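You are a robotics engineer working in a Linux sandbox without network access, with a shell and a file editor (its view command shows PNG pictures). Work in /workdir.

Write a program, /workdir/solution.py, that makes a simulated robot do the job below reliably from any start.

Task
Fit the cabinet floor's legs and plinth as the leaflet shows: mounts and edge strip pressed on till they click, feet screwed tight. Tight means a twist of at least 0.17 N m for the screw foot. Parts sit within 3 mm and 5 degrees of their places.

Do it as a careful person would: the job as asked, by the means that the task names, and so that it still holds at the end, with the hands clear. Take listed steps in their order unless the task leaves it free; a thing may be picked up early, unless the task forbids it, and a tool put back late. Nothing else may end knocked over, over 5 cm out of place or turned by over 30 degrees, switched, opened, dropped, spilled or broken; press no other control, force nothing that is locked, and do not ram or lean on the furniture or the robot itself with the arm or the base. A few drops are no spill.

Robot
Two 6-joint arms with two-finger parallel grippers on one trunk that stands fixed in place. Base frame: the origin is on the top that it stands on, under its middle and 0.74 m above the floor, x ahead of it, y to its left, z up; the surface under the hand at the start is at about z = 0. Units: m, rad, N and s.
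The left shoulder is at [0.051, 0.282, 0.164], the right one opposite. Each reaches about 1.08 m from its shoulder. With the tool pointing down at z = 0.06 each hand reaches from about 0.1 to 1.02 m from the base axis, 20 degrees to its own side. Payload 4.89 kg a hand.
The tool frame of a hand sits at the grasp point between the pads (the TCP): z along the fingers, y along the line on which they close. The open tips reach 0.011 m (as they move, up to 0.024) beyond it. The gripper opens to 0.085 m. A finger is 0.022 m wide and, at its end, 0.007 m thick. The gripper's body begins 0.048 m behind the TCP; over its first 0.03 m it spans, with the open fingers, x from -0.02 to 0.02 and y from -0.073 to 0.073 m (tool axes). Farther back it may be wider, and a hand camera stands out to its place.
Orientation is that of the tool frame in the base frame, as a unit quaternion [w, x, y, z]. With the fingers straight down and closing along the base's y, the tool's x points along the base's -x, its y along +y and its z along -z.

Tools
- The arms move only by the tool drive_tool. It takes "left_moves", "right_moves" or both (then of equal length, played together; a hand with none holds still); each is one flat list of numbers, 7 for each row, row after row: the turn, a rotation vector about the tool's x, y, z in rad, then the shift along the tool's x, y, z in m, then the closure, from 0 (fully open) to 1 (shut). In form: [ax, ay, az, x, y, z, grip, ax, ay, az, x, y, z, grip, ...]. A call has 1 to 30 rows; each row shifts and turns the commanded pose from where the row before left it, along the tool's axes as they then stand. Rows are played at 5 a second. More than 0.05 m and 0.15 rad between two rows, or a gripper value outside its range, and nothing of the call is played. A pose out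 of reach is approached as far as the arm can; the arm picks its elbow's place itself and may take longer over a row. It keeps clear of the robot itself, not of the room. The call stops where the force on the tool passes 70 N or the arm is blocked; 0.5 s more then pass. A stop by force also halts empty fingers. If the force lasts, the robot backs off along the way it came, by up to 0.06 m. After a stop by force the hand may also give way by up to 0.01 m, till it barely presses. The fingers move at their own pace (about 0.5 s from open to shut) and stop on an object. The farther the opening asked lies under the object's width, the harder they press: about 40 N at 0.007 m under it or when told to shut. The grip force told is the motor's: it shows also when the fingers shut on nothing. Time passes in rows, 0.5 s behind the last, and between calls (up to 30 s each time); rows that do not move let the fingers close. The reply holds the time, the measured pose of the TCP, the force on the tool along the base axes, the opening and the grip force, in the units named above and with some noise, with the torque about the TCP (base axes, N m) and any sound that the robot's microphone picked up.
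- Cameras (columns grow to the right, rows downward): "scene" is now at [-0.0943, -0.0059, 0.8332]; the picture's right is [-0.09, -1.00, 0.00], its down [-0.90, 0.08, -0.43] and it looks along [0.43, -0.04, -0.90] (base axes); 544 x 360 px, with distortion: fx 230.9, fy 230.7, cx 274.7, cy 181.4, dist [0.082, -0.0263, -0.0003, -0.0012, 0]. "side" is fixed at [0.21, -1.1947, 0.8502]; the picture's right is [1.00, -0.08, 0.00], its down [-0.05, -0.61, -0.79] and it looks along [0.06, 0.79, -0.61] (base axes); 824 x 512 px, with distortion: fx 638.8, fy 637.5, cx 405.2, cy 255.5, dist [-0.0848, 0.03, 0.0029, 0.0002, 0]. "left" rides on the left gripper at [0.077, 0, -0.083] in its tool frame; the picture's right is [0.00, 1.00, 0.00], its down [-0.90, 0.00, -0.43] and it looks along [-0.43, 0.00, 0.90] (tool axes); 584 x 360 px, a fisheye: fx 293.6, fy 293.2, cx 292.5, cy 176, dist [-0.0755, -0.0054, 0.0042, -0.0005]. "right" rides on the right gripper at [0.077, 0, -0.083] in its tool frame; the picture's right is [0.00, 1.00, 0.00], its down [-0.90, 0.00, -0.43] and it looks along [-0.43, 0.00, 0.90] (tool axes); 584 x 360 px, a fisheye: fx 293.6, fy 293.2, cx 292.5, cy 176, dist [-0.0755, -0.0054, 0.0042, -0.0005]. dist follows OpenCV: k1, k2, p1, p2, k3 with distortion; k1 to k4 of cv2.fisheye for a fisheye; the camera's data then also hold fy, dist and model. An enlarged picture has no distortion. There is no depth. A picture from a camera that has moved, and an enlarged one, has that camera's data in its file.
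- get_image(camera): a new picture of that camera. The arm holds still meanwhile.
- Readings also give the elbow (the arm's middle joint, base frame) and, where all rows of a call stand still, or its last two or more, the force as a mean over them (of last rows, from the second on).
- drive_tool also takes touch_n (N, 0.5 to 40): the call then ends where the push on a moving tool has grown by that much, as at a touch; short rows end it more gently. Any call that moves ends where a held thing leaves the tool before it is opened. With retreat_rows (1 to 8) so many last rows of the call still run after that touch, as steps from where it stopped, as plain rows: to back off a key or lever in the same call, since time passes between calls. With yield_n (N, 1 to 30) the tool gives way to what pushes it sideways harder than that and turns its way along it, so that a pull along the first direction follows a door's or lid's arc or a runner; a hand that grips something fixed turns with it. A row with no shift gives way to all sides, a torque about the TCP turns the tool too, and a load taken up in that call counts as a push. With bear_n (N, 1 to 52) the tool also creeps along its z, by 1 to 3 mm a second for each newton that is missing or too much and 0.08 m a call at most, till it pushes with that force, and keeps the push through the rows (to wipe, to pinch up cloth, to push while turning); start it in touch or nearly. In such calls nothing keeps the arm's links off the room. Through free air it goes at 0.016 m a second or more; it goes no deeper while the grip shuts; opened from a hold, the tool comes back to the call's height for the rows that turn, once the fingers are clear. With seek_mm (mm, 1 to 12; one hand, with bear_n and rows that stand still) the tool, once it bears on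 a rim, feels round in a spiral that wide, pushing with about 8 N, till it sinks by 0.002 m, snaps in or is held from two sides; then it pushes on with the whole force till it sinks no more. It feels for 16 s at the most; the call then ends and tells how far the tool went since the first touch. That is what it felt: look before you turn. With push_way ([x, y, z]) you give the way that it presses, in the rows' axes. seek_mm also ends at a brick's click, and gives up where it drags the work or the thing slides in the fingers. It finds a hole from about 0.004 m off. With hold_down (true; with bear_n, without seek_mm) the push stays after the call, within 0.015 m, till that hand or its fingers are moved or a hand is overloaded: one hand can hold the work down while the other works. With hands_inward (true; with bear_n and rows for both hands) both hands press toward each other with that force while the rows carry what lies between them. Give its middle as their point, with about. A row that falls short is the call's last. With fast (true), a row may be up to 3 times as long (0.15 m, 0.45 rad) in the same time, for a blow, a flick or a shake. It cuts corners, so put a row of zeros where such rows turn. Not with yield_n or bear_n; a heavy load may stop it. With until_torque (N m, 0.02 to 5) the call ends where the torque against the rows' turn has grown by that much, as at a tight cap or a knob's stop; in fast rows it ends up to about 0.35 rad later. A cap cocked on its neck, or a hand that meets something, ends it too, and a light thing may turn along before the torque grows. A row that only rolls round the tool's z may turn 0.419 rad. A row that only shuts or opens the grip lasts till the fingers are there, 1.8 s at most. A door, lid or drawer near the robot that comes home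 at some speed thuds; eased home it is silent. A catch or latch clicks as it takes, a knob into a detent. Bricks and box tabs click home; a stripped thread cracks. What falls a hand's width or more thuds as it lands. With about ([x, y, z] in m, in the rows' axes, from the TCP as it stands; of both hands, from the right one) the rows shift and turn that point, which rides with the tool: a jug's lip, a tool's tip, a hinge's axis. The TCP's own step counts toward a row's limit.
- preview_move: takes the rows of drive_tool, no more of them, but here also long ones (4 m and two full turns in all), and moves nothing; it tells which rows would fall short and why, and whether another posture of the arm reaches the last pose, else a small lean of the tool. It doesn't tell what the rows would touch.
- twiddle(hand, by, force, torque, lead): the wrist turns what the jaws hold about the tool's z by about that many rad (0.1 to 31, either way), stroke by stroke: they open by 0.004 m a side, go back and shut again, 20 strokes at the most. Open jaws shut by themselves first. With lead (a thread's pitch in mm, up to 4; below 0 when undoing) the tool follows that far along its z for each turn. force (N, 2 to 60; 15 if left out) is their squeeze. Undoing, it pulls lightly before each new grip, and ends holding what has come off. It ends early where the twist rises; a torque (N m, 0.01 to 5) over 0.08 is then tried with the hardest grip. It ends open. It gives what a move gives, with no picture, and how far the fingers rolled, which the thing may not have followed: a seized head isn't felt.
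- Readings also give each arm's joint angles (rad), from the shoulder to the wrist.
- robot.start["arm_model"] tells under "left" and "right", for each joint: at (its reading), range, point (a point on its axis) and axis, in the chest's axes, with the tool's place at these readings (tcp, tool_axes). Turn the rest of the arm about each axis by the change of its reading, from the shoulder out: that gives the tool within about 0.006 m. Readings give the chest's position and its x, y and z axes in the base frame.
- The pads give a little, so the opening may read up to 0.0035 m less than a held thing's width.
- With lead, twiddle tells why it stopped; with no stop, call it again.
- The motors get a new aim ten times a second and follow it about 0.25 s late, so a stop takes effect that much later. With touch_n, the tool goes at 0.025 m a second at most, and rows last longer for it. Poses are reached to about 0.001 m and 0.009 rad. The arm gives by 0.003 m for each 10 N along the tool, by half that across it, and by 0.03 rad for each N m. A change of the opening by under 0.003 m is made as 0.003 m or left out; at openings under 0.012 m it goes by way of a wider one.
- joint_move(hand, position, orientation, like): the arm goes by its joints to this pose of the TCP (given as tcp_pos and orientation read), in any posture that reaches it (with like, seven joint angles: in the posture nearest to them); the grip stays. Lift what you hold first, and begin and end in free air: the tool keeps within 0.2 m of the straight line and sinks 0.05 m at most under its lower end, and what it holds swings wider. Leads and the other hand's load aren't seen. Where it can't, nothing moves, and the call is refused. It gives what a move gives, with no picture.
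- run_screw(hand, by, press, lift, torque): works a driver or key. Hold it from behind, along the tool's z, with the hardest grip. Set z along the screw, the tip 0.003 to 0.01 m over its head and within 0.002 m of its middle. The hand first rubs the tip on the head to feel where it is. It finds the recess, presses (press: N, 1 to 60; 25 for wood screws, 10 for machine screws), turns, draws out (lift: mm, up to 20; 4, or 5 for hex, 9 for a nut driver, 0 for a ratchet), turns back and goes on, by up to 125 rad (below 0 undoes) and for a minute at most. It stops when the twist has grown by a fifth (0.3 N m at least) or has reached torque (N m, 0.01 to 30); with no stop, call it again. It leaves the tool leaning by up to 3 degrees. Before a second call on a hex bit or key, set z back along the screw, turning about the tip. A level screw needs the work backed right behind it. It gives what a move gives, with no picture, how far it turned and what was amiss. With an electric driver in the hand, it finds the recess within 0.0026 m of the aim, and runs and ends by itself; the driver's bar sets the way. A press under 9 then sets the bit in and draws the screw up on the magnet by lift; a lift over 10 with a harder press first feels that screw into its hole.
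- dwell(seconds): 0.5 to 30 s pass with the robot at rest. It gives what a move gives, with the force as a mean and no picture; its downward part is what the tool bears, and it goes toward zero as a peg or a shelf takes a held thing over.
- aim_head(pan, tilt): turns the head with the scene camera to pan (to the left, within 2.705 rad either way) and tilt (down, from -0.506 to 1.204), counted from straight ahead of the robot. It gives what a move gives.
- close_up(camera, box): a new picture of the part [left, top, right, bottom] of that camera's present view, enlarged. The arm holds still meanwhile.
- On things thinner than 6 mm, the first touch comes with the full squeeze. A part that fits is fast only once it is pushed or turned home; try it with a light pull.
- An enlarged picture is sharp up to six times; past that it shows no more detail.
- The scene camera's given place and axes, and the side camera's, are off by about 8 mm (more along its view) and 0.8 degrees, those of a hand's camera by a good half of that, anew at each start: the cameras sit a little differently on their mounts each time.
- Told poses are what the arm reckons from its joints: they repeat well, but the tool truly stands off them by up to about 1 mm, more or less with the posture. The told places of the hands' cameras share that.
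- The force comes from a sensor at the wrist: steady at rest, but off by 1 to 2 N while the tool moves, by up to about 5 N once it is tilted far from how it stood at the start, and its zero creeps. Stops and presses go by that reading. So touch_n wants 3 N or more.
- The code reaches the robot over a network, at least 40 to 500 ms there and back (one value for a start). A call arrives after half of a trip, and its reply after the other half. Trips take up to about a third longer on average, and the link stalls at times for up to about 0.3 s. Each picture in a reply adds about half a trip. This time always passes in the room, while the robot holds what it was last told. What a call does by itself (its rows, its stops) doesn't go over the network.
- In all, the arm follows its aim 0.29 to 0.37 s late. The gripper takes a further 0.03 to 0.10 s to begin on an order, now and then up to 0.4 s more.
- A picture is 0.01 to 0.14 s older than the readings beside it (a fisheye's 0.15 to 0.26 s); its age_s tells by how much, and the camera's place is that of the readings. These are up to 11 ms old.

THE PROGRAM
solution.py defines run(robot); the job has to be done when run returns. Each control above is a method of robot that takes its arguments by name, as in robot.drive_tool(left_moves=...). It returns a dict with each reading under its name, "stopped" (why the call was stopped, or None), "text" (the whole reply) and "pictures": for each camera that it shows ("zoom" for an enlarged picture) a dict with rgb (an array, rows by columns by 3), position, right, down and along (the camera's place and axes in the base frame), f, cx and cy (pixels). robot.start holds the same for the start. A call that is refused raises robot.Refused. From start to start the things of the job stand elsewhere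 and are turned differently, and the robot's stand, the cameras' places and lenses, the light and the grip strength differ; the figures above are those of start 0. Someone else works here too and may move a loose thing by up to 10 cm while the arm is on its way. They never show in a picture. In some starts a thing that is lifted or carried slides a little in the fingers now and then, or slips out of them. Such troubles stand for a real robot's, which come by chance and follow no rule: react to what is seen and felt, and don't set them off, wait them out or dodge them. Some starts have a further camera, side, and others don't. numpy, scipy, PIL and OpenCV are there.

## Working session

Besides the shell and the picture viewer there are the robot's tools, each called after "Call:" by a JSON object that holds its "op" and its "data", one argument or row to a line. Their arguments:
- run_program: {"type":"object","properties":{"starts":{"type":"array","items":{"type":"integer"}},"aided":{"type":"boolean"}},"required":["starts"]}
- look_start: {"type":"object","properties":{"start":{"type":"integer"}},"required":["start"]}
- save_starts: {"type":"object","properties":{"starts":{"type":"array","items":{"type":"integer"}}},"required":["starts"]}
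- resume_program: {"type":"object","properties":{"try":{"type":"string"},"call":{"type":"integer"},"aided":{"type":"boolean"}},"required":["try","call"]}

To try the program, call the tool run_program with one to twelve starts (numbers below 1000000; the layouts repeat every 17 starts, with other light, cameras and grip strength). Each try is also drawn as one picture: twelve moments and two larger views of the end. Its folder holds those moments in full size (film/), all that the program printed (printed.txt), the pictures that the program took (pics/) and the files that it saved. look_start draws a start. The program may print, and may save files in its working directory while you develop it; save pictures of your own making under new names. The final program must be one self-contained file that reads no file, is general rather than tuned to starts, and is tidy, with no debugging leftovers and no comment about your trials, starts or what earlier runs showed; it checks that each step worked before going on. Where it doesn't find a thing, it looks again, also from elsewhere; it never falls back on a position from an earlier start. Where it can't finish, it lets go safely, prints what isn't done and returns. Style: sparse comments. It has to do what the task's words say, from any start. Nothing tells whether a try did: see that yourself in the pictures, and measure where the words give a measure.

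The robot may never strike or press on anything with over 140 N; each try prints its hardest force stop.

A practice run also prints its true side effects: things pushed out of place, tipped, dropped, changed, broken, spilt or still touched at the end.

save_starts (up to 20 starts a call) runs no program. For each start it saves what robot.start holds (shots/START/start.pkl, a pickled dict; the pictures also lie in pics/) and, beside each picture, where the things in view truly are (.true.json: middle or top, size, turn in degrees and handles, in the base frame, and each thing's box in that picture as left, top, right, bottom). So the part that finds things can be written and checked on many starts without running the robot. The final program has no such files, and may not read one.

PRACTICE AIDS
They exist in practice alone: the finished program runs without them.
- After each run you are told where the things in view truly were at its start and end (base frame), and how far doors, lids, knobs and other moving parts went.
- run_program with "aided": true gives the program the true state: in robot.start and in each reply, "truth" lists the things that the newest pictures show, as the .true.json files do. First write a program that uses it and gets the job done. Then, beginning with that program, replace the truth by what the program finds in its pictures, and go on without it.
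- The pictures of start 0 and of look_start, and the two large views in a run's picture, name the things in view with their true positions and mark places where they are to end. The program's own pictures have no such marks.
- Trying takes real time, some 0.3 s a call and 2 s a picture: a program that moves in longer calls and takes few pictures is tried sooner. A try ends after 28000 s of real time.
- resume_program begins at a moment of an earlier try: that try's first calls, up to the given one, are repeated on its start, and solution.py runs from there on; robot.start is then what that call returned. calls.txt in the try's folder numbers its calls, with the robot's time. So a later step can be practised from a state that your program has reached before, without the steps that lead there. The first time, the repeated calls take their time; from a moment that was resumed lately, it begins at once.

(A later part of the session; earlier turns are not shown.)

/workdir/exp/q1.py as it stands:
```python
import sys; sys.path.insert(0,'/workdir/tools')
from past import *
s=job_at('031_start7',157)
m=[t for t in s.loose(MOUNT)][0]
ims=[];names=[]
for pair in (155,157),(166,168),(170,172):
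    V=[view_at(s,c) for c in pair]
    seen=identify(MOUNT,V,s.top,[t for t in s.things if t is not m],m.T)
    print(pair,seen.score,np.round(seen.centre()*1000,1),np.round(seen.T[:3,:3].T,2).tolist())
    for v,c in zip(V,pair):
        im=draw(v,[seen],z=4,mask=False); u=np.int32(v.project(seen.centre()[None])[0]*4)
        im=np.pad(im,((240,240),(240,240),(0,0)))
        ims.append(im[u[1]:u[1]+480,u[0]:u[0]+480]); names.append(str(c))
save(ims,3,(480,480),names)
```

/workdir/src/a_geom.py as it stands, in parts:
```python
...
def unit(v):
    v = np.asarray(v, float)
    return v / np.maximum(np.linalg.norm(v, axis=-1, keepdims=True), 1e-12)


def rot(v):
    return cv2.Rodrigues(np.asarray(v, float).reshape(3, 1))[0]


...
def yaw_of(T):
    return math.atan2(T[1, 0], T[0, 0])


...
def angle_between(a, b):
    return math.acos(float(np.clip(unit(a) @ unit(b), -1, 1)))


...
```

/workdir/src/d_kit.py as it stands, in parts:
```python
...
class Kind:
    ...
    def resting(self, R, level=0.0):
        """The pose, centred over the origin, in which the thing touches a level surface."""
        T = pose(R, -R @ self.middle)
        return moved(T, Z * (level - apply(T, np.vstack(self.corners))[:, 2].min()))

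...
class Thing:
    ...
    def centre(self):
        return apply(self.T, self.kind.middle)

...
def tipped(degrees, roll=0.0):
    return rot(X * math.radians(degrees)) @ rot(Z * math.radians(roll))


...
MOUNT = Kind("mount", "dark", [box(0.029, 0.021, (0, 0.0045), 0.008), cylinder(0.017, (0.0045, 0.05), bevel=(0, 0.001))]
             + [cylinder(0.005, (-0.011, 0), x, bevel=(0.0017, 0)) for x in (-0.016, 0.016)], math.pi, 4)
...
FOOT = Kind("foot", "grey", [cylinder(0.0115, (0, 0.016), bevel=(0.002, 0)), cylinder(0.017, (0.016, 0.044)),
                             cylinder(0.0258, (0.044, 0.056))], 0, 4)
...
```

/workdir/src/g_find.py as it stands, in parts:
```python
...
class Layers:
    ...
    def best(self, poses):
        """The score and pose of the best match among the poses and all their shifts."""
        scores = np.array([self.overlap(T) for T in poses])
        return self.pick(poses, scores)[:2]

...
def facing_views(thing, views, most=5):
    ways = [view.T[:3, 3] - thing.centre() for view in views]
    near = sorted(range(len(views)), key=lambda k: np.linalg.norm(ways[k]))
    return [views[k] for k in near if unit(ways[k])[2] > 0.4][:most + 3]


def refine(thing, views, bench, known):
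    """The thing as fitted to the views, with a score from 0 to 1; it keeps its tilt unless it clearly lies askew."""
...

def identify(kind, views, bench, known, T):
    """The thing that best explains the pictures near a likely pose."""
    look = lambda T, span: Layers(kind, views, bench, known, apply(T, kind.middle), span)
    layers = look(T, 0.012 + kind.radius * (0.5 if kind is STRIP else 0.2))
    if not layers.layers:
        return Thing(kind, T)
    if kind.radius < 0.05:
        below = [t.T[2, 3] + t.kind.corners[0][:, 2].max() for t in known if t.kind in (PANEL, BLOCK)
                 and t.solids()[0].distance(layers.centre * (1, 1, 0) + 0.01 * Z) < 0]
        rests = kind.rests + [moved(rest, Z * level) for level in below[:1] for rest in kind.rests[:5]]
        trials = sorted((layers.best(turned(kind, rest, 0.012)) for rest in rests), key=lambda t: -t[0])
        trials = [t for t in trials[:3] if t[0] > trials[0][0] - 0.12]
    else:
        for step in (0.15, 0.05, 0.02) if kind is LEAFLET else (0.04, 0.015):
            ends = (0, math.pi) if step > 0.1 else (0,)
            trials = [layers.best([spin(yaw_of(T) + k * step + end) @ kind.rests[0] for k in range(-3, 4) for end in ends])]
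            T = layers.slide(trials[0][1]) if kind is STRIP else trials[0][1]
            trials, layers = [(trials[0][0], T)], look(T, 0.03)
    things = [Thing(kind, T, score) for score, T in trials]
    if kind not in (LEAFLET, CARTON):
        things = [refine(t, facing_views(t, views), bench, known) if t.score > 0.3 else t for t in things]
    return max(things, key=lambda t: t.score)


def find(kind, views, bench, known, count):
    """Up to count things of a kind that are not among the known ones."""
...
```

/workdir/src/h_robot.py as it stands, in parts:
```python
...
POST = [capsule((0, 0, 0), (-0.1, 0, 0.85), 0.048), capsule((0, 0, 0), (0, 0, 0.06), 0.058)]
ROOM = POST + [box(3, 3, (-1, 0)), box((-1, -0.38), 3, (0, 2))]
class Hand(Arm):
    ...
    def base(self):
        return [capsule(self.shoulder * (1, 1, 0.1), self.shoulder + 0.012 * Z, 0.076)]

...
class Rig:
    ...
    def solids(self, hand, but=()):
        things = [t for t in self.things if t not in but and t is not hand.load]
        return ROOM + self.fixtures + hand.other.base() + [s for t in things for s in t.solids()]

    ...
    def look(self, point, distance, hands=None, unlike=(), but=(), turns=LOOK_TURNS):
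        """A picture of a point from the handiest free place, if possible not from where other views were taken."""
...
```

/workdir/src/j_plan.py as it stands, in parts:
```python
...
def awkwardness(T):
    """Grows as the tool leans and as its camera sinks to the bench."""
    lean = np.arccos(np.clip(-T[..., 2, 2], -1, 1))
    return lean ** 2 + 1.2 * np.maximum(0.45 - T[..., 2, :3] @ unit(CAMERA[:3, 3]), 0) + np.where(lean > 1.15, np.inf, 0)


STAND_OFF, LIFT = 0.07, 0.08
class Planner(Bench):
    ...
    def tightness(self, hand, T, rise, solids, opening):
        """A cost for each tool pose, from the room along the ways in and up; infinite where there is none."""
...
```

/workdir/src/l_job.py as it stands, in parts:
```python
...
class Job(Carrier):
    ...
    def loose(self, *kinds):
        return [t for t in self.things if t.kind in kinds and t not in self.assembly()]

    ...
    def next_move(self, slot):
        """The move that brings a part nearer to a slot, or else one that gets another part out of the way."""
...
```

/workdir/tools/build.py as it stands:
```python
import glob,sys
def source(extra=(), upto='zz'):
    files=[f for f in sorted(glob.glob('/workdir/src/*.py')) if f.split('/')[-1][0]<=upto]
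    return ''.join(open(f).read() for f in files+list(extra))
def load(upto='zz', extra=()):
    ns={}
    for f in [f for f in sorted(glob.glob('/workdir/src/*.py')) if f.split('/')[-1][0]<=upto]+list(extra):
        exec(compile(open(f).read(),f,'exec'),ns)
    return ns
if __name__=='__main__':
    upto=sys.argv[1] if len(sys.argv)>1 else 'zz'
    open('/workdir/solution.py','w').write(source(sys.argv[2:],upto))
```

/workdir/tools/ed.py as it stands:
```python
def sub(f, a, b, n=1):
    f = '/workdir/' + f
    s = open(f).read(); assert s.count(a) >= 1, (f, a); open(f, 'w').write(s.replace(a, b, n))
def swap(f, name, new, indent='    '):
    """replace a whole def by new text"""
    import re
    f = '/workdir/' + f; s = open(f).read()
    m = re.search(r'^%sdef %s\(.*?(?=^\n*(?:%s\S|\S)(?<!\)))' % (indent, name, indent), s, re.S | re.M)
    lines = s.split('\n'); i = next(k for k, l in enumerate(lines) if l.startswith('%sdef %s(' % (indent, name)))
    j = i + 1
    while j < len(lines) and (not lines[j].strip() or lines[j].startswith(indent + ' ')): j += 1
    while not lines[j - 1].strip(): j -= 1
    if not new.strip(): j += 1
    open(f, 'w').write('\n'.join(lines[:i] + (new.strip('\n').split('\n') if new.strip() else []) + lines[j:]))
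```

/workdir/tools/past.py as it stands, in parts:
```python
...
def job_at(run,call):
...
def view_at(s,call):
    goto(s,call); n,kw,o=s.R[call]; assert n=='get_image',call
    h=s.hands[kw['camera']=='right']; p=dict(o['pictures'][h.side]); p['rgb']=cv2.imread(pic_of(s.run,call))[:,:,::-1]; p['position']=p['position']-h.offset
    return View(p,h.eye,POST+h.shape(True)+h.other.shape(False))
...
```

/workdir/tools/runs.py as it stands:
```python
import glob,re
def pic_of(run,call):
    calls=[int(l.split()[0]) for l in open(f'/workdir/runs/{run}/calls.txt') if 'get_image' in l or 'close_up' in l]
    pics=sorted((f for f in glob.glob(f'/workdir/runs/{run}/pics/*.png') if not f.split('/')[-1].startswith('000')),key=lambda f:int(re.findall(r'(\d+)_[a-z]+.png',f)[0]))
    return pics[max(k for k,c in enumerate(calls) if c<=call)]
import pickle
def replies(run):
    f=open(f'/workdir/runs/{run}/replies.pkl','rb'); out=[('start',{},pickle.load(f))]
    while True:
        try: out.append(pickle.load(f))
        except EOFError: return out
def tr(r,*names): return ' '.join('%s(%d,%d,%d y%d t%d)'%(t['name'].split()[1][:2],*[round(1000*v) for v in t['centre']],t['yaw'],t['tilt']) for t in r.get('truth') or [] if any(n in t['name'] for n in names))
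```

View /workdir/v/a.png

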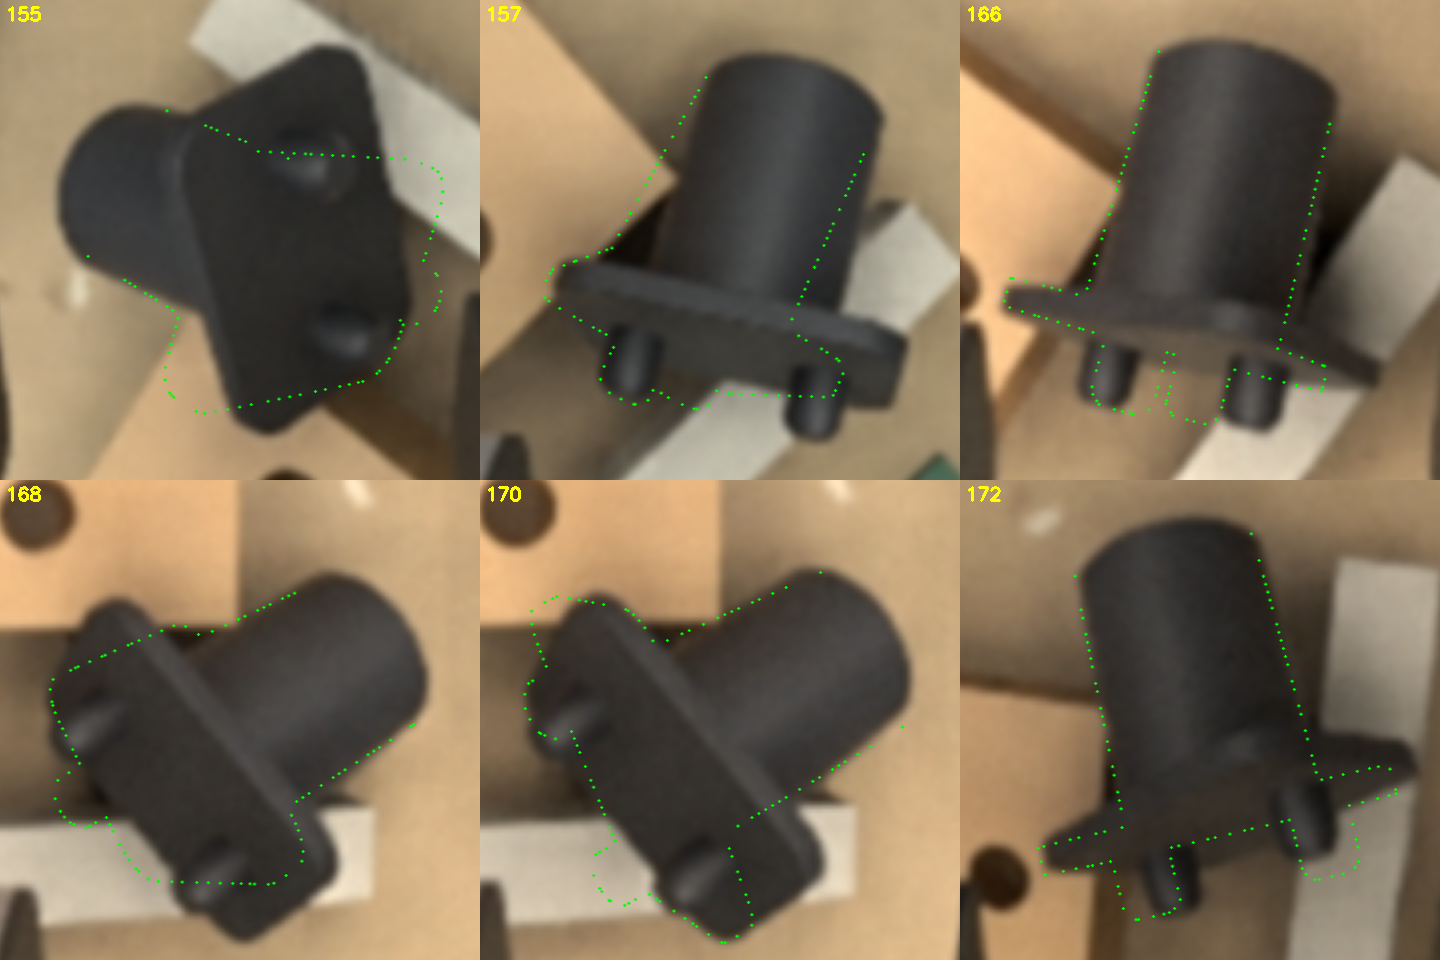

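```bash
cd /workdir && cat src/i_survey.py && cat src/e_view.py | head -80
```

```text
# ---------------------------------------------------------------- getting to know the bench

LOOSE = np.array([0.02, 0.02, 0.06, 0.006, 0.006, 0.0015])
SURE = 0.72


class Bench(Rig):
    def of(self, kind):
        return [t for t in self.things if t.kind is kind]

    def overview(self, hand, x, y, height=0.48):
        along = unit(-Z + 0.8 * (0.38 - x) * X * (x < 0.38))
        q = hand.solve(pose(frame(along, np.cross(along, -Y)), (x, hand.sign * y, height)) @ inv(CAMERA))[0]
        if hand.clearance(q, self.solids(hand), hand.balls())[0] > 0.02:
            try:
                self.travel(hand, q)
                self.note(hand.picture())
            except NoWay:
                pass

    def missing(self, kind):
        return kind.count - len(self.of(kind))

    def gather(self, kind, least=SURE):
        """Adds the things of a kind that the recent views show; returns the doubtful ones."""
        found = find(kind, self.views, self.top, self.things, self.missing(kind)) if self.missing(kind) else []
        self.things += [t for t in found[:self.missing(kind)] if t.score > least]
        return [t for t in found if t.score <= least]

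    def blind_spot(self, near, tried):
        """The place on the bench that the recent views show worst, by preference near a given one."""
        grid = level_grid((0.36, 0, 0.02), 0.04, (10, 20)).reshape(-1, 3)
        solids = self.blockers() + self.fixtures + POST + [s for hand in self.hands for s in hand.base()]
        grid = grid[(self.top.distance(grid) < -0.02) & (gaps(solids, grid) > -0.003)]
        seen = np.zeros(len(grid))
        for view in self.views:
            far = np.linalg.norm(grid - view.T[:3, 3], axis=1)
            clear = sample(view.open, view.project(grid)) * ~hidden(grid + 0.01 * Z, view.T[:3, 3], solids)
            seen += clear * above((view.T[2, 3] - 0.02) / far, 0.6, 0.1) * np.minimum(0.4 / far, 1) ** 2
        want = np.maximum(1.2 - seen, 0.02) * np.exp(-np.linalg.norm(grid - near, axis=1) / 0.25)
        close = np.exp(-np.linalg.norm(grid[:, None] - np.vstack([grid, *tried]), axis=2) ** 2 / 0.08 ** 2)
        return grid[(close[:, :len(grid)] @ want / (1 + 5 * close[:, len(grid):].sum(1))).argmax()]

    def search(self, kind, near=(0.3, 0, 0), looks=12):
        """Looks about until all things of a kind are known."""
        tried = []
        for _ in range(looks):
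            doubtful = self.gather(kind)
            if not self.missing(kind):
                return True
            places = [t.centre() for t in doubtful if t.score > 0.45
                      and sum(np.linalg.norm(t.centre() - p) < 0.04 for p in tried) < 2]
            tried.append(places[0] if places else self.blind_spot(near, tried))
            close = [v for v in self.views if np.linalg.norm(v.T[:3, 3] - tried[-1]) < 0.35]
            self.look(tried[-1], (0.2 if places else 0.3) + kind.radius, unlike=close)
        self.gather(kind, SURE - 0.1)
        return not self.missing(kind)

    def survey(self):
        # Until the tall things are known, the hands stay high and the shoulders do not swing outward.
        self.fixtures = [box(2, 2, (0, 0.07)), box((0.42, 1), 0.6, (0, 0.28))]
        limits = [hand.low[0] for hand in self.hands]
        for hand in self.hands:
            hand.low[0] = min(hand.q[0] - 0.05, -0.3)
            hand.move(moved(hand.T, Z * max(0.38 - hand.T[2, 3], 0.02)), 0.045, 0)
        for least, *places in ((0.8, (0.43, 0.33), (0.25, 0.1)), (0.8, (0.55, 0.12), (0.36, 0.22, 0.6)),
                               (0.62, (0.3, -0.05), (0.55, 0.4))):
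            for hand in sorted(self.hands, key=lambda h: -h.sign * h.T[1, 3]):
                for place in places:
                    self.overview(hand, *place)
            self.top = find_bench(self.views)
            for kind in PANEL, BOARD, LEAFLET:
                self.gather(kind, least if kind is LEAFLET else 0.62)
            if len(self.things) == 3:
                break
        if not self.of(PANEL):
            raise Setback("the panel was not found")
        self.panel = self.of(PANEL)[0]
        self.face_front()
        self.fixtures = [s.at(t.T) for kind, solids in ((BOARD, STAND), (LEAFLET, PROP)) for t in self.of(kind) for s in solids]
        self.fixtures.append(box(2, 2, (0, 0.07)))
        for hand, limit in zip(self.hands, limits):
            hand.low[0] = limit
        for hand in sorted(self.hands, key=lambda h: h.sign * h.T[1, 3]):
            self.circle_panel(hand)
            self.overview(hand, 0.6, 0.45, 0.45)
            self.overview(hand, 0.28, 0.64, 0.45)
        self.fixtures.pop()
        self.calibrate()
        for kind, least in (BLOCK, 0.55), (MOUNT, SURE), (STRIP, SURE), (CLIP, SURE), (FOOT, SURE), (CARTON, 0.5):
            self.gather(kind, least)
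        for kind in BOARD, STRIP, MOUNT, CLIP, FOOT:
            self.search(kind, looks=4)

    def face_front(self):
        """Turns the panel's frame so that the printed arrow points along its -y."""
        arrow = level_grid((0, -0.032, 0), 0.004, (3, 4)).reshape(-1, 3)
        blue = [sum((sample(v.colour("blue"), uv) * sample(v.open, uv)).sum()
                    for v in self.views for uv in [v.project(apply(self.panel.T, arrow * side))]) for side in (1, -1)]
        if blue[1] > blue[0]:
            self.panel.T = self.panel.T @ spin(math.pi)

    def circle_panel(self, hand):
        """Pictures of the panel with the wrist rolled and leaning, which show how the camera sits."""
        centre = self.panel.T[:3, 3]
        places = [centre + (x, y, z) for z in (0.19, 0.24, 0.3) for x, y in ((0, 0), (0.05, 0), (0.05, -0.06 * hand.sign))]
        postures = np.repeat(hand.solve([pose(frame(-Z, Y), p) for p in places])[:, None], 15, 1)
        postures[..., 5] = np.linspace(-2.1, 2.1, 15)
        free = hand.clearance(postures.reshape(-1, 6), self.solids(hand), hand.balls()).reshape(-1, 15).min(1) > 0.015
        if free.any():
            postures = postures[free][0][::1 if hand.q[5] < 0 else -1]
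            self.travel(hand, postures[0], postures[3::3])
            self.note(hand.picture())
            for _ in range(2):
                hand.roll((postures[0] - postures[7])[5] * hand.sign, rest=2)
                self.note(hand.picture())
        leaning = LOOK_TURNS[LOOK_TURNS[:, 2, 2] > -0.8]
        for _ in range(1 if free.any() else 3):
            self.look(centre + 0.06 * Z, 0.22, [hand], self.views[-2:], turns=leaning)

    def calibrate(self):
        eyes = [hand.eye for hand in self.hands]
        for reach in 0.014, 0.004:
            fit([self.panel], self.views, self.blockers([self.panel]), LOOSE, reach, eyes=eyes)
            for view in self.views:
                view.mask()
        self.top = find_bench(self.views)
        for board in self.of(BOARD):
            fit([board], facing_views(board, self.views), self.blockers([board]), LOOSE)


# ---------------------------------------------------------------- pictures

def above(value, level, soft):
    return np.clip(0.5 + (value - level) / (2 * soft), 0, 1)


# Each rule takes brightness, redness and yellowness as log ratios, with the bare bench at zero.
COLOURS = {
    "bench": lambda l, a, b: above(-np.abs(a), -0.08, 0.02) * above(-np.abs(b), -0.1, 0.02),
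    "dark": lambda l, a, b: above(-1.22 * np.exp(l) - a - b, -0.58, 0.08) * above(a - b, -0.12, 0.05),
    "grey": lambda l, a, b: above(-b - 0.05 * l, 0.1, 0.035) * above(a - b, -0.08, 0.04) * above(l, -1.2, 0.2),
    "pale": lambda l, a, b: np.maximum(COLOURS["grey"](l, a, b), 0.45 * above(-np.abs(a + 0.06), -0.08, 0.02)
                                       * above(-np.abs(b + 0.07), -0.08, 0.02) * above(l, -0.6, 0.1)),
    "white": lambda l, a, b: above(l, -0.12, 0.12) * above(-a - b, 0.15, 0.06),
    "red": lambda l, a, b: above(a, 0.22, 0.07) * above(a - b, 0.14, 0.04),
    "brown": lambda l, a, b: above(a - b, 0.07, 0.03) * above(a, -0.02, 0.03) * above(-a, -0.28 + 0.08 * l, 0.06),
    "wood": lambda l, a, b: above(l, 0.06, 0.06) * above(b, -0.09, 0.04),
    "blue": lambda l, a, b: above(-b, 0.42, 0.08),
}


class Eye:
    """How a hand's camera really sits, relative to where it is said to be."""

    def __init__(self):
        self.T, self.tone = np.eye(4), np.array([5.24, 0.13, 0.23])


class View:
    """A picture with its camera's place; the robot's own body is masked out."""

    def __init__(self, picture, eye, robot=()):
        u, _, vt = np.linalg.svd(np.column_stack([picture["right"], picture["down"], picture["along"]]))
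        self.told, self.eye, self.maps = pose(u @ vt, picture["position"]), eye, {}
        self.focal = np.array([picture["f"], picture.get("fy", picture["f"])])
        self.centre = np.array([picture["cx"], picture["cy"]])
        self.bend = picture["dist"] if picture.get("model") == "fisheye" else None
        self.rgb = cv2.GaussianBlur(np.asarray(picture["rgb"], np.float32), (0, 0), 0.7)
        self.robot = robot
        self.mask()
        r, g, b = cv2.split(np.log(self.rgb + 4))
        self.shades = np.dstack([g, r - g, g - b])
        some = self.shades[2::4, 2::4]
        bench = (np.abs(some - (5.1, 0.14, 0.27)) < (0.7, 0.09, 0.14)).all(2)
        if bench.mean() > 0.04 and self.bend is not None:
            eye.tone = np.median(some[bench], 0)
        self.shades -= eye.tone.astype(np.float32)
        spread = lambda m: cv2.GaussianBlur(m.astype(np.float32), (0, 0), self.focal[0] / 28)
        self.shades[..., 0] -= cv2.resize(spread(some[..., 0] * bench) / (spread(bench) + 0.02), g.shape[::-1])

    @property
    def T(self):
        return self.told @ self.eye.T

    def project(self, pts):
        T = self.T
        c = (pts - T[:3, 3]) @ T[:3, :3]
        if self.bend is None:
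            return c[..., :2] / np.maximum(c[..., 2:], 1e-3) * self.focal + self.centre
        r = np.hypot(c[..., 0], c[..., 1]) + 1e-12
        t = np.minimum(np.arctan2(r, c[..., 2]), 1.6)
        return c[..., :2] * (t * np.polyval([*self.bend[::-1], 1], t * t) / r)[..., None] * self.focal + self.centre

    def mask(self):
        self.open = np.zeros(self.rgb.shape[:2], np.float32)
        cv2.circle(self.open, np.int32(self.centre), int(0.95 * self.focal[0]) if self.bend is not None else 2000, 1, -1)
        self.open[:2] = self.open[-2:] = self.open[:, :2] = self.open[:, -2:] = 0
        for s in self.robot:
            beads = apply(s.T, np.outer(np.linspace(-1, 1, 1 + math.ceil(4 * s.half[2] / s.grow)), s.half))
            way = beads - self.T[:3, 3]
            far = np.linalg.norm(way, axis=1)
            for uv, d, ahead in zip(self.project(beads), far, way @ self.T[:3, 2]):
                if ahead > 0.2 * d and d > 1.2 * s.grow:
                    cv2.circle(self.open, np.int32(uv.round()), int(self.focal[0] * math.asin(s.grow / d) + 4), 0, -1)

    def colour(self, name):
        if name not in self.maps:
            self.maps[name] = COLOURS[name](*cv2.split(self.shades)).astype(np.float32)
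```

```bash
cd /workdir && cat > /tmp/e1.py <<'EOF'
import sys; sys.path.insert(0,'/workdir/tools')
from ed import *
sub('src/g_find.py','''def identify(kind,''','''def propped(T):
    """Poses near a mount's in which it might lean on other things, rolled about its axis and tipped."""
    level = unit(np.cross(Z, T[:3, 2]) + 1e-3 * X)
    turns = [rot(Z * yaw) @ rot(level * tip) @ T[:3, :3] @ rot(Z * roll)
             for yaw in (-0.25, 0, 0.25) for tip in (-0.25, 0, 0.25) for roll in np.arange(8) * math.pi / 8]
    return [MOUNT.resting(R, lift) for R in turns for lift in (0, 0.006)]


def identify(kind,''')
sub('src/g_find.py','''    return max(things, key=lambda t: t.score)


def find''','''    best = max(things, key=lambda t: t.score)
    if kind is MOUNT and 0.5 < best.score < 0.82:
        layers = look(best.T, 0.008)
        for _, T in sorted((layers.best([T]) for T in propped(best.T)), key=lambda t: -t[0])[:4]:
            things.append(refine(Thing(kind, T), facing_views(best, views), bench, known))
    return max(things, key=lambda t: t.score)


def find''')
EOF
python /tmp/e1.py; sed -i 's/im=draw(v,\[seen\],z=4,mask=False)/im=draw(v,[seen],z=4,mask=True)/; s/^    V=\[view_at/    import time; t0=time.time(); V=[view_at/; s/print(pair,seen.score/print(round(time.time()-t0,1),pair,seen.score/' exp/q1.py; OMP_NUM_THREADS=1 python exp/q1.py
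```

```text
1.4 (155, 157) 0.898268745251191 [ 219.  -387.1   27.4] [[-0.54, 0.73, 0.42], [0.09, 0.55, -0.83], [-0.83, -0.41, -0.37]]
1.4 (166, 168) 0.860089045702809 [ 218.2 -387.1   26.2] [[-0.54, 0.73, 0.42], [0.09, 0.55, -0.83], [-0.83, -0.41, -0.37]]
1.4 (170, 172) 0.8973690514588476 [ 218.1 -387.1   26.9] [[-0.54, 0.73, 0.42], [0.1, 0.55, -0.83], [-0.83, -0.41, -0.37]]
```

View /workdir/v/a.png

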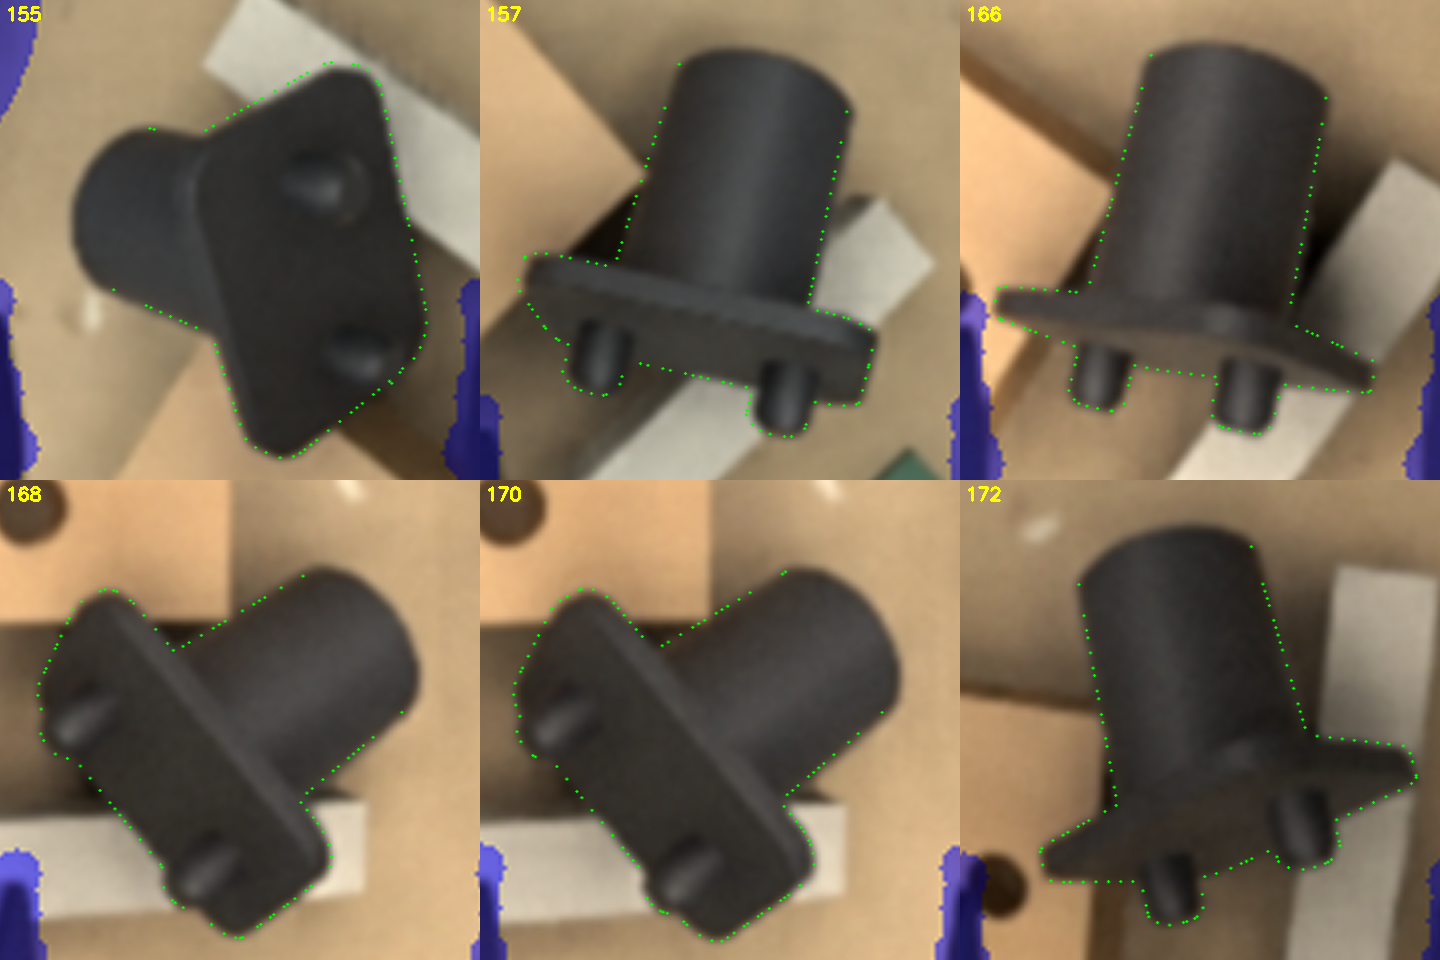

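```bash
cd /workdir && cat > exp/q2.py <<'EOF'
import sys,time; sys.path.insert(0,'/workdir/tools')
from past import *
ln = lambda T: round(math.degrees(angle_between(T[:3, 2], -Z)))
def say(m): return 'NONE' if not m else (m.hand.side,m.thing.kind.name,np.round(m.thing.centre()*1000),round(m.cost,1),m.width,m.opening,ln(m.thing.T@m.grasp),ln(m.target@m.grasp),m.final)
s=job_at('031_start7',157)
m=[t for t in s.loose(MOUNT)][0]
V=[view_at(s,c) for c in (170,172)]
m.T=identify(MOUNT,V,s.top,[t for t in s.things if t is not m],m.T).T
print(say(s.next_move([k for k in s.slots if not k.done][0])))
EOF
OMP_NUM_THREADS=1 python exp/q2.py; grep -n -E "SETBACK|next_move|survey" runs/031_start12/log.txt | cut -c1-330 | head -24; cat exp/p2.py
```

```text
NONE
3:   86 #37 survey pa89(329.7,150,11.2) bo75(339.9,360.5,46) le94(630,78,133.3) bl67(300.7,478,12.9) bl64(299.5,-183.3,11.5) mo88(254.9,440,43.2) mo85(146.5,175.6,19.6) mo84(436.7,-184.1,19.1) mo78(468.1,-247.3,19.3) st77(325.8,-57.8,7.1) cl84(48.1,-114.9,13.7) cl77(511.1,425,12.6) fo86(145.6,522.7,27.3) fo84(406.9,523.7,27.4) f
4:   86 #37 next_move left mount (254.9,440.0,43.2) cost 1.8 w34 lean 15,15 FINAL to (381.7,44.9,20.3) 
22:  156 #65 next_move left mount (146.5,175.6,19.6) cost 3.2 w34 lean 20,43 detour to (620.0,550.3,11.1) 
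29:  184 #78 next_move left mount (620.4,540.8,27.3) cost 1.5 w34 lean 17,15 FINAL to (277.6,44.0,20.2) 
47:  227 #102 next_move left mount (436.7,-184.1,19.1) cost 3.3 w34 lean 20,43 detour to (648.9,405.2,11.1) 
54:  256 #115 next_move left mount (640.7,399.7,27.3) cost 1.5 w34 lean 17,15 FINAL to (381.1,254.7,22.0) 
72:  293 #139 next_move left mount (468.1,-247.3,19.3) cost 3.4 w34 lean 10,53 detour to (628.9,545.2,11.1) 
79:  326 #153 next_move left mount (622.4,541.5,27.2) cost 1.5 w34 lean 17,15 FINAL to (277.4,255.0,21.0) 
97:  366 #177 next_move right clip (48.1,-114.9,13.7) cost 1.9 w44 lean 0,0 FINAL to (276.5,44.6,25.7) 
113:  406 #197 next_move left clip (511.1,425.0,12.6) cost 2.0 w44 lean 0,0 FINAL to (277.0,255.0,26.1) 
129:  441 #217 next_move left foot (406.9,523.7,27.4) cost 1.0 w51 lean 0,0 FINAL to (380.9,45.0,55.9) 
164:  563 #273 next_move left foot (344.7,-227.5,38.4) cost 1.0 w51 lean 6,0 FINAL to (276.9,45.6,54.0) 
198:  671 #325 next_move left foot (339.1,-299.0,27.7) cost 1.0 w51 lean 0,0 FINAL to (381.3,255.3,55.4) 
237:  784 #384 next_move NONE 
241:  793 #388 next_move NONE 
245:  799 #391 next_move NONE 
249:  804 #394 next_move NONE 
253:  810 #397 next_move NONE 
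257:  816 #400 next_move NONE 
261:  822 #403 next_move NONE 
265:  827 #406 next_move NONE 
269:  833 #409 next_move NONE 
273:  838 #412 next_move NONE 
import sys; sys.path[:0]=['tools']
from mock import *
cases={16:[(186,388)]}
for n,L in cases.items():
    P=Planner(Mock(n)); P.things=true_world(n); P.panel=P.of(PANEL)[0]; P.top=box((-0.15,0.8),(-0.7,0.58),1)
    P.fixtures=[s.at(t.T) for kind, solids in ((BOARD, STAND), (LEAFLET, PROP)) for t in P.of(kind) for s in solids]
    for p in L:
      t=min(P.things,key=lambda t:np.linalg.norm(t.centre()[:2]*1000-p))
      print('L',n,t.kind.name,p,'axis',t.T[:3,2].round(2),'y',t.T[:3,1].round(2))
      for fam in P.grasps[t.kind]:
        picks=t.T@fam.T
        ok=np.isfinite(awkwardness(picks)); picks=picks[ok]
        for h in P.hands:
            fin=lambda solids:int(np.isfinite(P.tightness(h,picks,LIFT,solids,fam.width+0.007)).sum())
            names={'none':[],'floor':ROOM[2:],'post':POST,'base':h.other.base(),'fix':P.fixtures}
            o={k:fin(v+ROOM[2:3]*(k!='none')) for k,v in names.items()}
            for u in P.things:
                if u is not t and np.linalg.norm(u.centre()-t.centre())<0.3:
                    c=fin(u.solids()+ROOM[2:3])
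                    if c<o['floor']: o[u.kind.name+str((u.centre()[:2]*1000).astype(int).tolist())]=c
            if o['none']: print('   ',fam.width,h.side,len(picks),o,'ALL',fin(P.solids(h,[t])))
```

```bash
cd /workdir && cat > exp/q3.py <<'EOF'
import sys,time; sys.path.insert(0,'/workdir/tools')
from past import *
def blockage(P,t):
      print(t.kind.name,t.centre().round(3),'axis',t.T[:3,2].round(2),'y',t.T[:3,1].round(2))
      for fam in P.grasps[t.kind]:
        picks=t.T@fam.T
        ok=np.isfinite(awkwardness(picks)); picks=picks[ok]
        for h in P.hands:
            fin=lambda solids:int(np.isfinite(P.tightness(h,picks,LIFT,solids,fam.width+0.007)).sum())
            names={'none':[],'floor':ROOM[2:],'post':POST,'base':h.other.base(),'fix':P.fixtures}
            o={k:fin(v+ROOM[2:3]*(k!='none')) for k,v in names.items()}
            for u in P.things:
                if u is not t and np.linalg.norm(u.centre()-t.centre())<0.4:
                    c=fin(u.solids()+ROOM[2:3])
                    if c<o['floor']: o[u.kind.name+str((u.centre()[:2]*1000).astype(int).tolist())]=c
            print('   ',fam.width,h.side,len(picks),o if o['none'] else '-','ALL',fin(P.solids(h,[t])))
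if __name__=='__main__':
    s=job_at('031_start7',157)
    m=[t for t in s.loose(MOUNT)][0]
    V=[view_at(s,c) for c in (170,172)]
    m.T=identify(MOUNT,V,s.top,[t for t in s.things if t is not m],m.T).T
    blockage(s,m); pickle.dump(m.T,open('/workdir/exp/m7.pkl','wb'))
    s=job_at('031_start12',384); blockage(s,s.loose(FOOT)[0])
    for t in s.things: print(t.kind.name,(t.centre()*1000).round(),round(math.degrees(yaw_of(t.T))))
EOF
OMP_NUM_THREADS=1 python exp/q3.py; ls shots/12/pics; cat src/c_arm.py
```

```text
mount [ 0.218 -0.387  0.027] axis [-0.83 -0.41 -0.37] y [ 0.1   0.55 -0.83]
    0.034 left 36 {'none': 4, 'floor': 3, 'post': 0, 'base': 0, 'fix': 3, 'block[301, -482]': 0, 'strip[340, -360]': 0} ALL 0
    0.034 right 36 - ALL 0
    0.034 left 672 {'none': 349, 'floor': 175, 'post': 0, 'base': 18, 'fix': 175, 'block[301, -482]': 49, 'strip[340, -360]': 16} ALL 0
    0.034 right 672 {'none': 6, 'floor': 0, 'post': 0, 'base': 0, 'fix': 0} ALL 0
    0.058 left 132 {'none': 24, 'floor': 22, 'post': 22, 'base': 22, 'fix': 22, 'block[301, -482]': 0} ALL 0
    0.058 right 132 {'none': 40, 'floor': 38, 'post': 38, 'base': 38, 'fix': 38, 'block[301, -482]': 0} ALL 0
    0.061 left 52 {'none': 20, 'floor': 9, 'post': 0, 'base': 0, 'fix': 9, 'panel[310, -110]': 8, 'mount[198, -76]': 8} ALL 0
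    0.061 right 52 - ALL 0
foot [0.146 0.523 0.027] axis [0. 0. 1.] y [ 0.29  0.96 -0.  ]
    0.0516 left 288 {'none': 33, 'floor': 33, 'post': 33, 'base': 33, 'fix': 33, 'board[339, 360]': 3, 'block[300, 478]': 28} ALL 0
    0.0516 right 288 {'none': 70, 'floor': 70, 'post': 0, 'base': 2, 'fix': 70, 'board[339, 360]': 66, 'block[300, 478]': 66, 'mount[276, 255]': 65, 'foot[380, 256]': 64} ALL 0
    0.034 left 0 - ALL 0
    0.034 right 0 - ALL 0
panel [329. 151.  11.] -90
board [340. 360.  46.] 0
leaflet [630.  78. 133.] -91
block [301. 478.  13.] 0
block [ 300. -183.   12.] 0
mount [381.  46.  39.] -90
mount [277.  46.  39.] -90
mount [381. 256.  39.] -90
mount [277. 256.  39.] -90
strip [326. -58.   7.] 0
clip [263.  46.  39.] -90
clip [263. 256.  39.] -90
foot [146. 523.  27.] -17
foot [381.  46.  82.] -75
foot [381. 256.  81.] 45
foot [277.  46.  82.] 0
carton [ 731. -385.   30.] -6
000_left.json
000_left.png
000_left.true.json
000_right.json
000_right.png
000_right.true.json
000_scene.json
000_scene.png
000_scene.true.json
000_side.json
000_side.png
000_side.true.json


# ---------------------------------------------------------------- the arms

UPPER_ARM, FOREARM, SIDE_STEP, WRIST_LINK, TOOL_LENGTH = 0.425, 0.392, 0.134, 0.1, 0.242
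FULL_GAP = 0.0852
CAMERA = pose(frame([-0.4297, 0, 0.903], np.array([-0.903, 0, -0.4297])), (0.077, 0, -0.083))


def tip_reach(gap):
    return 0.011 + math.sqrt(0.0575 ** 2 - (gap / 2 - 0.0057) ** 2) - 0.044


def hand_balls(gap):
    """Rows of x, y, z, radius and spare margin in the tool frame."""
    h, tip, swing = gap / 2, tip_reach(gap), 0.8 * (1 - gap / FULL_GAP)
    knuckle, heel = np.array([h + 0.0075, tip - 0.0445]), np.array([h + 0.0255, tip - 0.051])
    crank = np.array([0.0306, -0.0835]) + 0.0321 * heading(swing - 0.19)[:2]
    finger = [(x, h + 0.004, tip - z, 0.004, 0) for x in (-0.007, 0, 0.007) for z in np.arange(0.004, 0.036, 0.0075)]
    finger += [(x, h + y, tip - 0.001, 0.001, 0) for x in (-0.01, 0.01) for y in (0.001, 0.006)]
    finger += [(x, h + 0.008, tip - z, 0.005, 0) for x in (-0.004, 0.004) for z in (0.014, 0.024, 0.033)]
    finger += [(x, *knuckle, 0.008, 0.001) for x in (-0.0115, 0, 0.0115)]
    finger += [(x, *(knuckle + heel) / 2, 0.007, 0.001) for x in (-0.007, 0.007)]
    finger += [(x, *heel + t * (crank - heel), 0.008, 0.002) for x in (-0.007, 0.007) for t in (0, 0.33, 0.67, 1)]
    finger += [(x, *knuckle + t * ((0.0132, -0.0775) - knuckle), 0.007, 0.001) for x in (-0.0125, 0.0125)
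               for t in (0.25, 0.5)]
    finger += [(0, 0.022, -0.073, 0.022, 0.002), (-0.038, 0.01, -0.087, 0.018, 0.005),
               (-0.038, 0.01, -0.103, 0.018, 0.005)]
    body = [(0, 0, -0.07, 0.022, 0.002), (0, 0, -0.105, 0.04, 0.005), (0, 0, -0.14, 0.043, 0.005),
            (0.083, 0, -0.095, 0.022, 0.005), (0.052, 0, -0.108, 0.012, 0.005)]
    return np.vstack([finger, np.multiply(finger, (1, -1, 1, 1, 1)), body])


ROUGH_HAND = np.array([(0, 0, -0.14, 0.043), (0, 0, -0.1, 0.045), (0.083, 0, -0.095, 0.024), (-0.038, 0, -0.095, 0.026)]
                      + [(0, s * y, z, r) for s in (-1, 1)
                         for y, z, r in ((0.05, -0.08, 0.025), (0.045, -0.045, 0.03), (0.028, 0.0, 0.03))])


class Arm:
    """Kinematics in the elbow-up, wrist-out posture; q holds the six moving joints."""

    def __init__(self, side, start):
        model = start["arm_model"][side]
        self.sign = 1 if side == "left" else -1
        self.shoulder = np.add(start["chest position"], model["point"][0])
        self.low, self.high = np.delete(np.array(model["range"]), 2, 0).T + [[0.09], [-0.09]]
        self.low[2], self.low[4], self.high[4] = 0.3, 0.35, math.pi - 0.35

    def links(self, q):
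        """The tool poses and, from the base outward, the links as (one end, other end, radius)."""
        q = np.atleast_2d(q)
        out = np.column_stack([np.cos(q[:, 0]), -self.sign * np.sin(q[:, 0]), np.zeros(len(q))])
        inner = -self.sign * np.cross(Z, out)
        tipped = lambda a: np.sin(a)[:, None] * out + np.cos(a)[:, None] * Z
        pitch = q[:, 1] + q[:, 2] - q[:, 3]
        shoulder = self.shoulder + 0 * out
        elbow = shoulder + UPPER_ARM * tipped(q[:, 1])
        wrist = elbow + FOREARM * tipped(q[:, 1] + q[:, 2])
        link = tipped(pitch + math.pi / 2)
        hub = wrist + SIDE_STEP * inner + WRIST_LINK * link
        z = np.cos(q[:, 4:5]) * inner - np.sin(q[:, 4:5]) * tipped(pitch)
        x = self.sign * np.sin(q[:, 5:6]) * np.cross(z, link) - np.cos(q[:, 5:6]) * link
        T = np.tile(np.eye(4), (len(q), 1, 1))
        T[:, :3] = np.stack([x, np.cross(z, x), z, hub + TOOL_LENGTH * z], -1)
        upper, fore = 0.138 * inner, 0.007 * inner
        return T, [(shoulder + upper, shoulder + upper + 0.14 * (elbow - shoulder), 0.087),
                   (shoulder - 0.13 * Z, shoulder + 0.012 * Z, 0.072),
                   (shoulder + upper, elbow + upper, 0.052),
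                   (elbow + fore, elbow + upper, 0.085),
                   (elbow + fore, wrist + fore, 0.045),
                   (wrist + fore, wrist + fore + 0.1 * (elbow - wrist), 0.068),
                   (wrist + 0.05 * inner, wrist + SIDE_STEP * inner, 0.045),
                   (hub - 0.11 * link, hub + 0.005 * link, 0.043),
                   (hub - 0.026 * z, hub + 0.08 * z, 0.043)]

    def tool(self, q):
        return self.links(q)[0][0]

    def solve(self, T):
        """Joint angles for tool poses; NaN where they are out of reach."""
        T = np.reshape(T, (-1, 4, 4))
        x, z = T[:, :3, 0], T[:, :3, 2]
        hub = T[:, :3, 3] - TOOL_LENGTH * z - self.shoulder
        dot = lambda a, b: (a * b).sum(1)
        with np.errstate(invalid="ignore"):
            away = np.hypot(hub[:, 0], hub[:, 1])
            turn = wrap(np.arctan2(hub[:, 1], hub[:, 0]) + self.sign * np.arcsin(SIDE_STEP / away))
            out = np.column_stack([np.cos(turn), np.sin(turn), np.zeros(len(T))])
            swing = np.arccos(np.clip(dot(z, -self.sign * np.cross(Z, out)), -1, 1))
            pitch = np.arctan2(-dot(z, out), -z[:, 2])
            r, h = dot(hub, out) - WRIST_LINK * np.cos(pitch), hub[:, 2] + WRIST_LINK * np.sin(pitch)
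            bend = np.arccos((r * r + h * h - UPPER_ARM ** 2 - FOREARM ** 2) / (2 * UPPER_ARM * FOREARM))
            lift = np.arctan2(r, h) - np.arctan2(FOREARM * np.sin(bend), UPPER_ARM + FOREARM * np.cos(bend))
            link = np.cos(pitch)[:, None] * out - np.sin(pitch)[:, None] * Z
            roll = np.arctan2(self.sign * dot(x, np.cross(z, link)), -dot(x, link))
            q = np.column_stack([-self.sign * turn, lift, bend, lift + bend - pitch, swing, roll])
            q[~((q >= self.low) & (q <= self.high)).all(1) | (away < 0.16)] = np.nan
        return q

    def body(self, q, hand=True):
        T, links = self.links(q)
        solids = [capsule(a[0], b[0], r) for a, b, r in links]
        solids.append(cylinder(0.077, (0, 0.1), *self.shoulder[:2]))
        if hand:
            solids += [Solid(T[0] @ shift(*b[:3]), (0, 0, 0), grow=b[3]) for b in ROUGH_HAND]
        return solids

    def clearance(self, q, solids, balls, most=0.03):
        """Least free distance of arm and hand from the solids and from the arm itself, per posture."""
        q = np.reshape(q, (-1, 6))
        out = np.full(len(q), -1.0)
        ok = np.flatnonzero(~np.isnan(q).any(1))
        if not len(ok):
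            return out
        T, links = self.links(q[ok])
        place = lambda b: b[:, :3] @ T[:, :3, :3].transpose(0, 2, 1) + T[:, None, :3, 3]
        beads = [a[:, None] + (b - a)[:, None] * np.linspace(first, 1, n)[:, None]
                 for (a, b, _), first, n in zip(links, (0, 0, 0.3, 0, 0, 0, 0, 0, 0), (3, 0, 6, 3, 9, 2, 3, 4, 4))]
        sizes = [np.full(b.shape[1], link[2]) for b, link in zip(beads, links)]
        free = np.minimum(gaps(solids, place(balls), balls[:, 3] + balls[:, 4], most).min(1),
                          gaps(solids, np.hstack(beads[1:]), np.hstack(sizes[1:]) + 0.008, most).min(1))
        hub = T[:, :2, 3] - TOOL_LENGTH * T[:, :2, 2] - self.shoulder[:2]
        musts = [gaps(solids, beads[0], sizes[0], 0.01).min(1) - 0.003,
                 hub[:, 0] * np.cos(q[ok, 0]) - self.sign * hub[:, 1] * np.sin(q[ok, 0]) - 0.07]
        rough = balls[(balls[:, 3] > 0.0075) | (balls[:, 3] < 0.002)]
        pts, radii = np.hstack([place(rough)] + beads[5:]), np.hstack([rough[:, 3]] + sizes[5:])
        for k, (a, b, r) in enumerate(links[:6]):
            n = len(radii) if k < 3 else len(rough)
            rel, along = pts[:, :n] - a[:, None], (b - a)[:, None]
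            rel -= np.clip(rel @ along.transpose(0, 2, 1) / (along * along).sum(-1, keepdims=True), 0, 1) * along
            musts.append((np.sqrt(np.einsum("ijk,ijk->ij", rel, rel)) - radii[:n]).min(1) - r - 0.006)
        out[ok] = np.minimum(free, np.where(np.min(musts, 0) > 0, most, np.min(musts, 0)))
        return out

    def route(self, a, b, solids, balls, margin=0.02):
        """A list of postures from a to b whose straight joins are free, or None."""
        weight = np.array([1, 1, 0.8, 0.4, 0.4, 0.2])
        length = lambda p, q: np.linalg.norm((q - p) * weight, axis=-1)
        ends = np.minimum(self.clearance([a, b], solids, balls) - 0.003, margin)

        def free_part(p, q):
            way = p + (q - p) * np.linspace(0, 1, 2 + int(length(p, q) / 0.025))[1:, None]
            need = np.minimum(margin, np.minimum(ends[0] + 0.04 * length(a, way), ends[1] + 0.04 * length(b, way)))
            hit = np.flatnonzero(self.clearance(way, solids, balls) < need)
            return way[:hit[0] if len(hit) else None], not len(hit)

        if free_part(a, b)[1]:
            return [a, b]
        rng = np.random.default_rng(0)
        trees = [[(a, None)], [(b, None)]]

        def grow(tree, aim):
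            node = min(tree, key=lambda n: length(n[0], aim))
            way, whole = free_part(node[0], aim)
            if whole or len(way) > 3:
                tree.append((way[-1 if whole else -2], node))
            return whole

        def branch(node):
            return [node[0]] + branch(node[1]) if node else []

        for n in range(240):
            near = (a, b)[n % 2] + (b - a) * (0.5 - n % 2) * rng.uniform(0, 2) * (n > 5)
            aim = self.solve(moved(self.tool(near), Z * rng.uniform(0.05, 0.3)))[0]
            if n > 20 or np.isnan(aim[0]):
                aim = np.where(np.isnan(aim), near, aim) + rng.normal(size=6) * min(0.6, n / 100) / np.sqrt(weight)
            grow(trees[n % 2], np.clip(aim, self.low, self.high))
            if grow(trees[1 - n % 2], trees[n % 2][-1][0]):
                break
        else:
            return None
        path = branch(trees[0][-1])[::-1] + branch(trees[1][-1])[1:]
        for _ in range(25):
            i, j = sorted(rng.integers(0, len(path) - 1, 2))
            p, q = (path[k] + (path[k + 1] - path[k]) * t for k, t in ((i, rng.random() ** 2), (j, rng.random() ** 0.5)))
            if i < j and free_part(p, q)[1]:
                path = path[:i + 1] + [p, q] + path[j + 1:]
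        return path

    def trace(self, path, step=0.047, turn=0.14):
        """Tool poses, one a row, along a list of postures."""
        fine = np.vstack([p + (q - p) * np.linspace(0, 1, 2 + int(np.abs(q - p).max() / 0.01))[1:, None]
                          for p, q in zip([path[0]] + path, path)])
        T = self.links(fine)[0]
        moves = np.linalg.norm(np.diff(T[:, :3, 3], axis=0), axis=1) / step
        turns = np.arccos(np.clip(((T[1:, :3, :3] * T[:-1, :3, :3]).sum((1, 2)) - 1) / 2, -1, 1)) / turn
        used = np.r_[0, np.cumsum(np.max([moves, turns, np.abs(np.diff(fine, axis=0)).max(1) / 0.22], 0) + 1e-9)]
        marks = np.linspace(0, used[-1], 2 + int(used[-1]))[1:]
        return list(self.links(np.column_stack([np.interp(marks, used, c) for c in fine.T]))[0])
```

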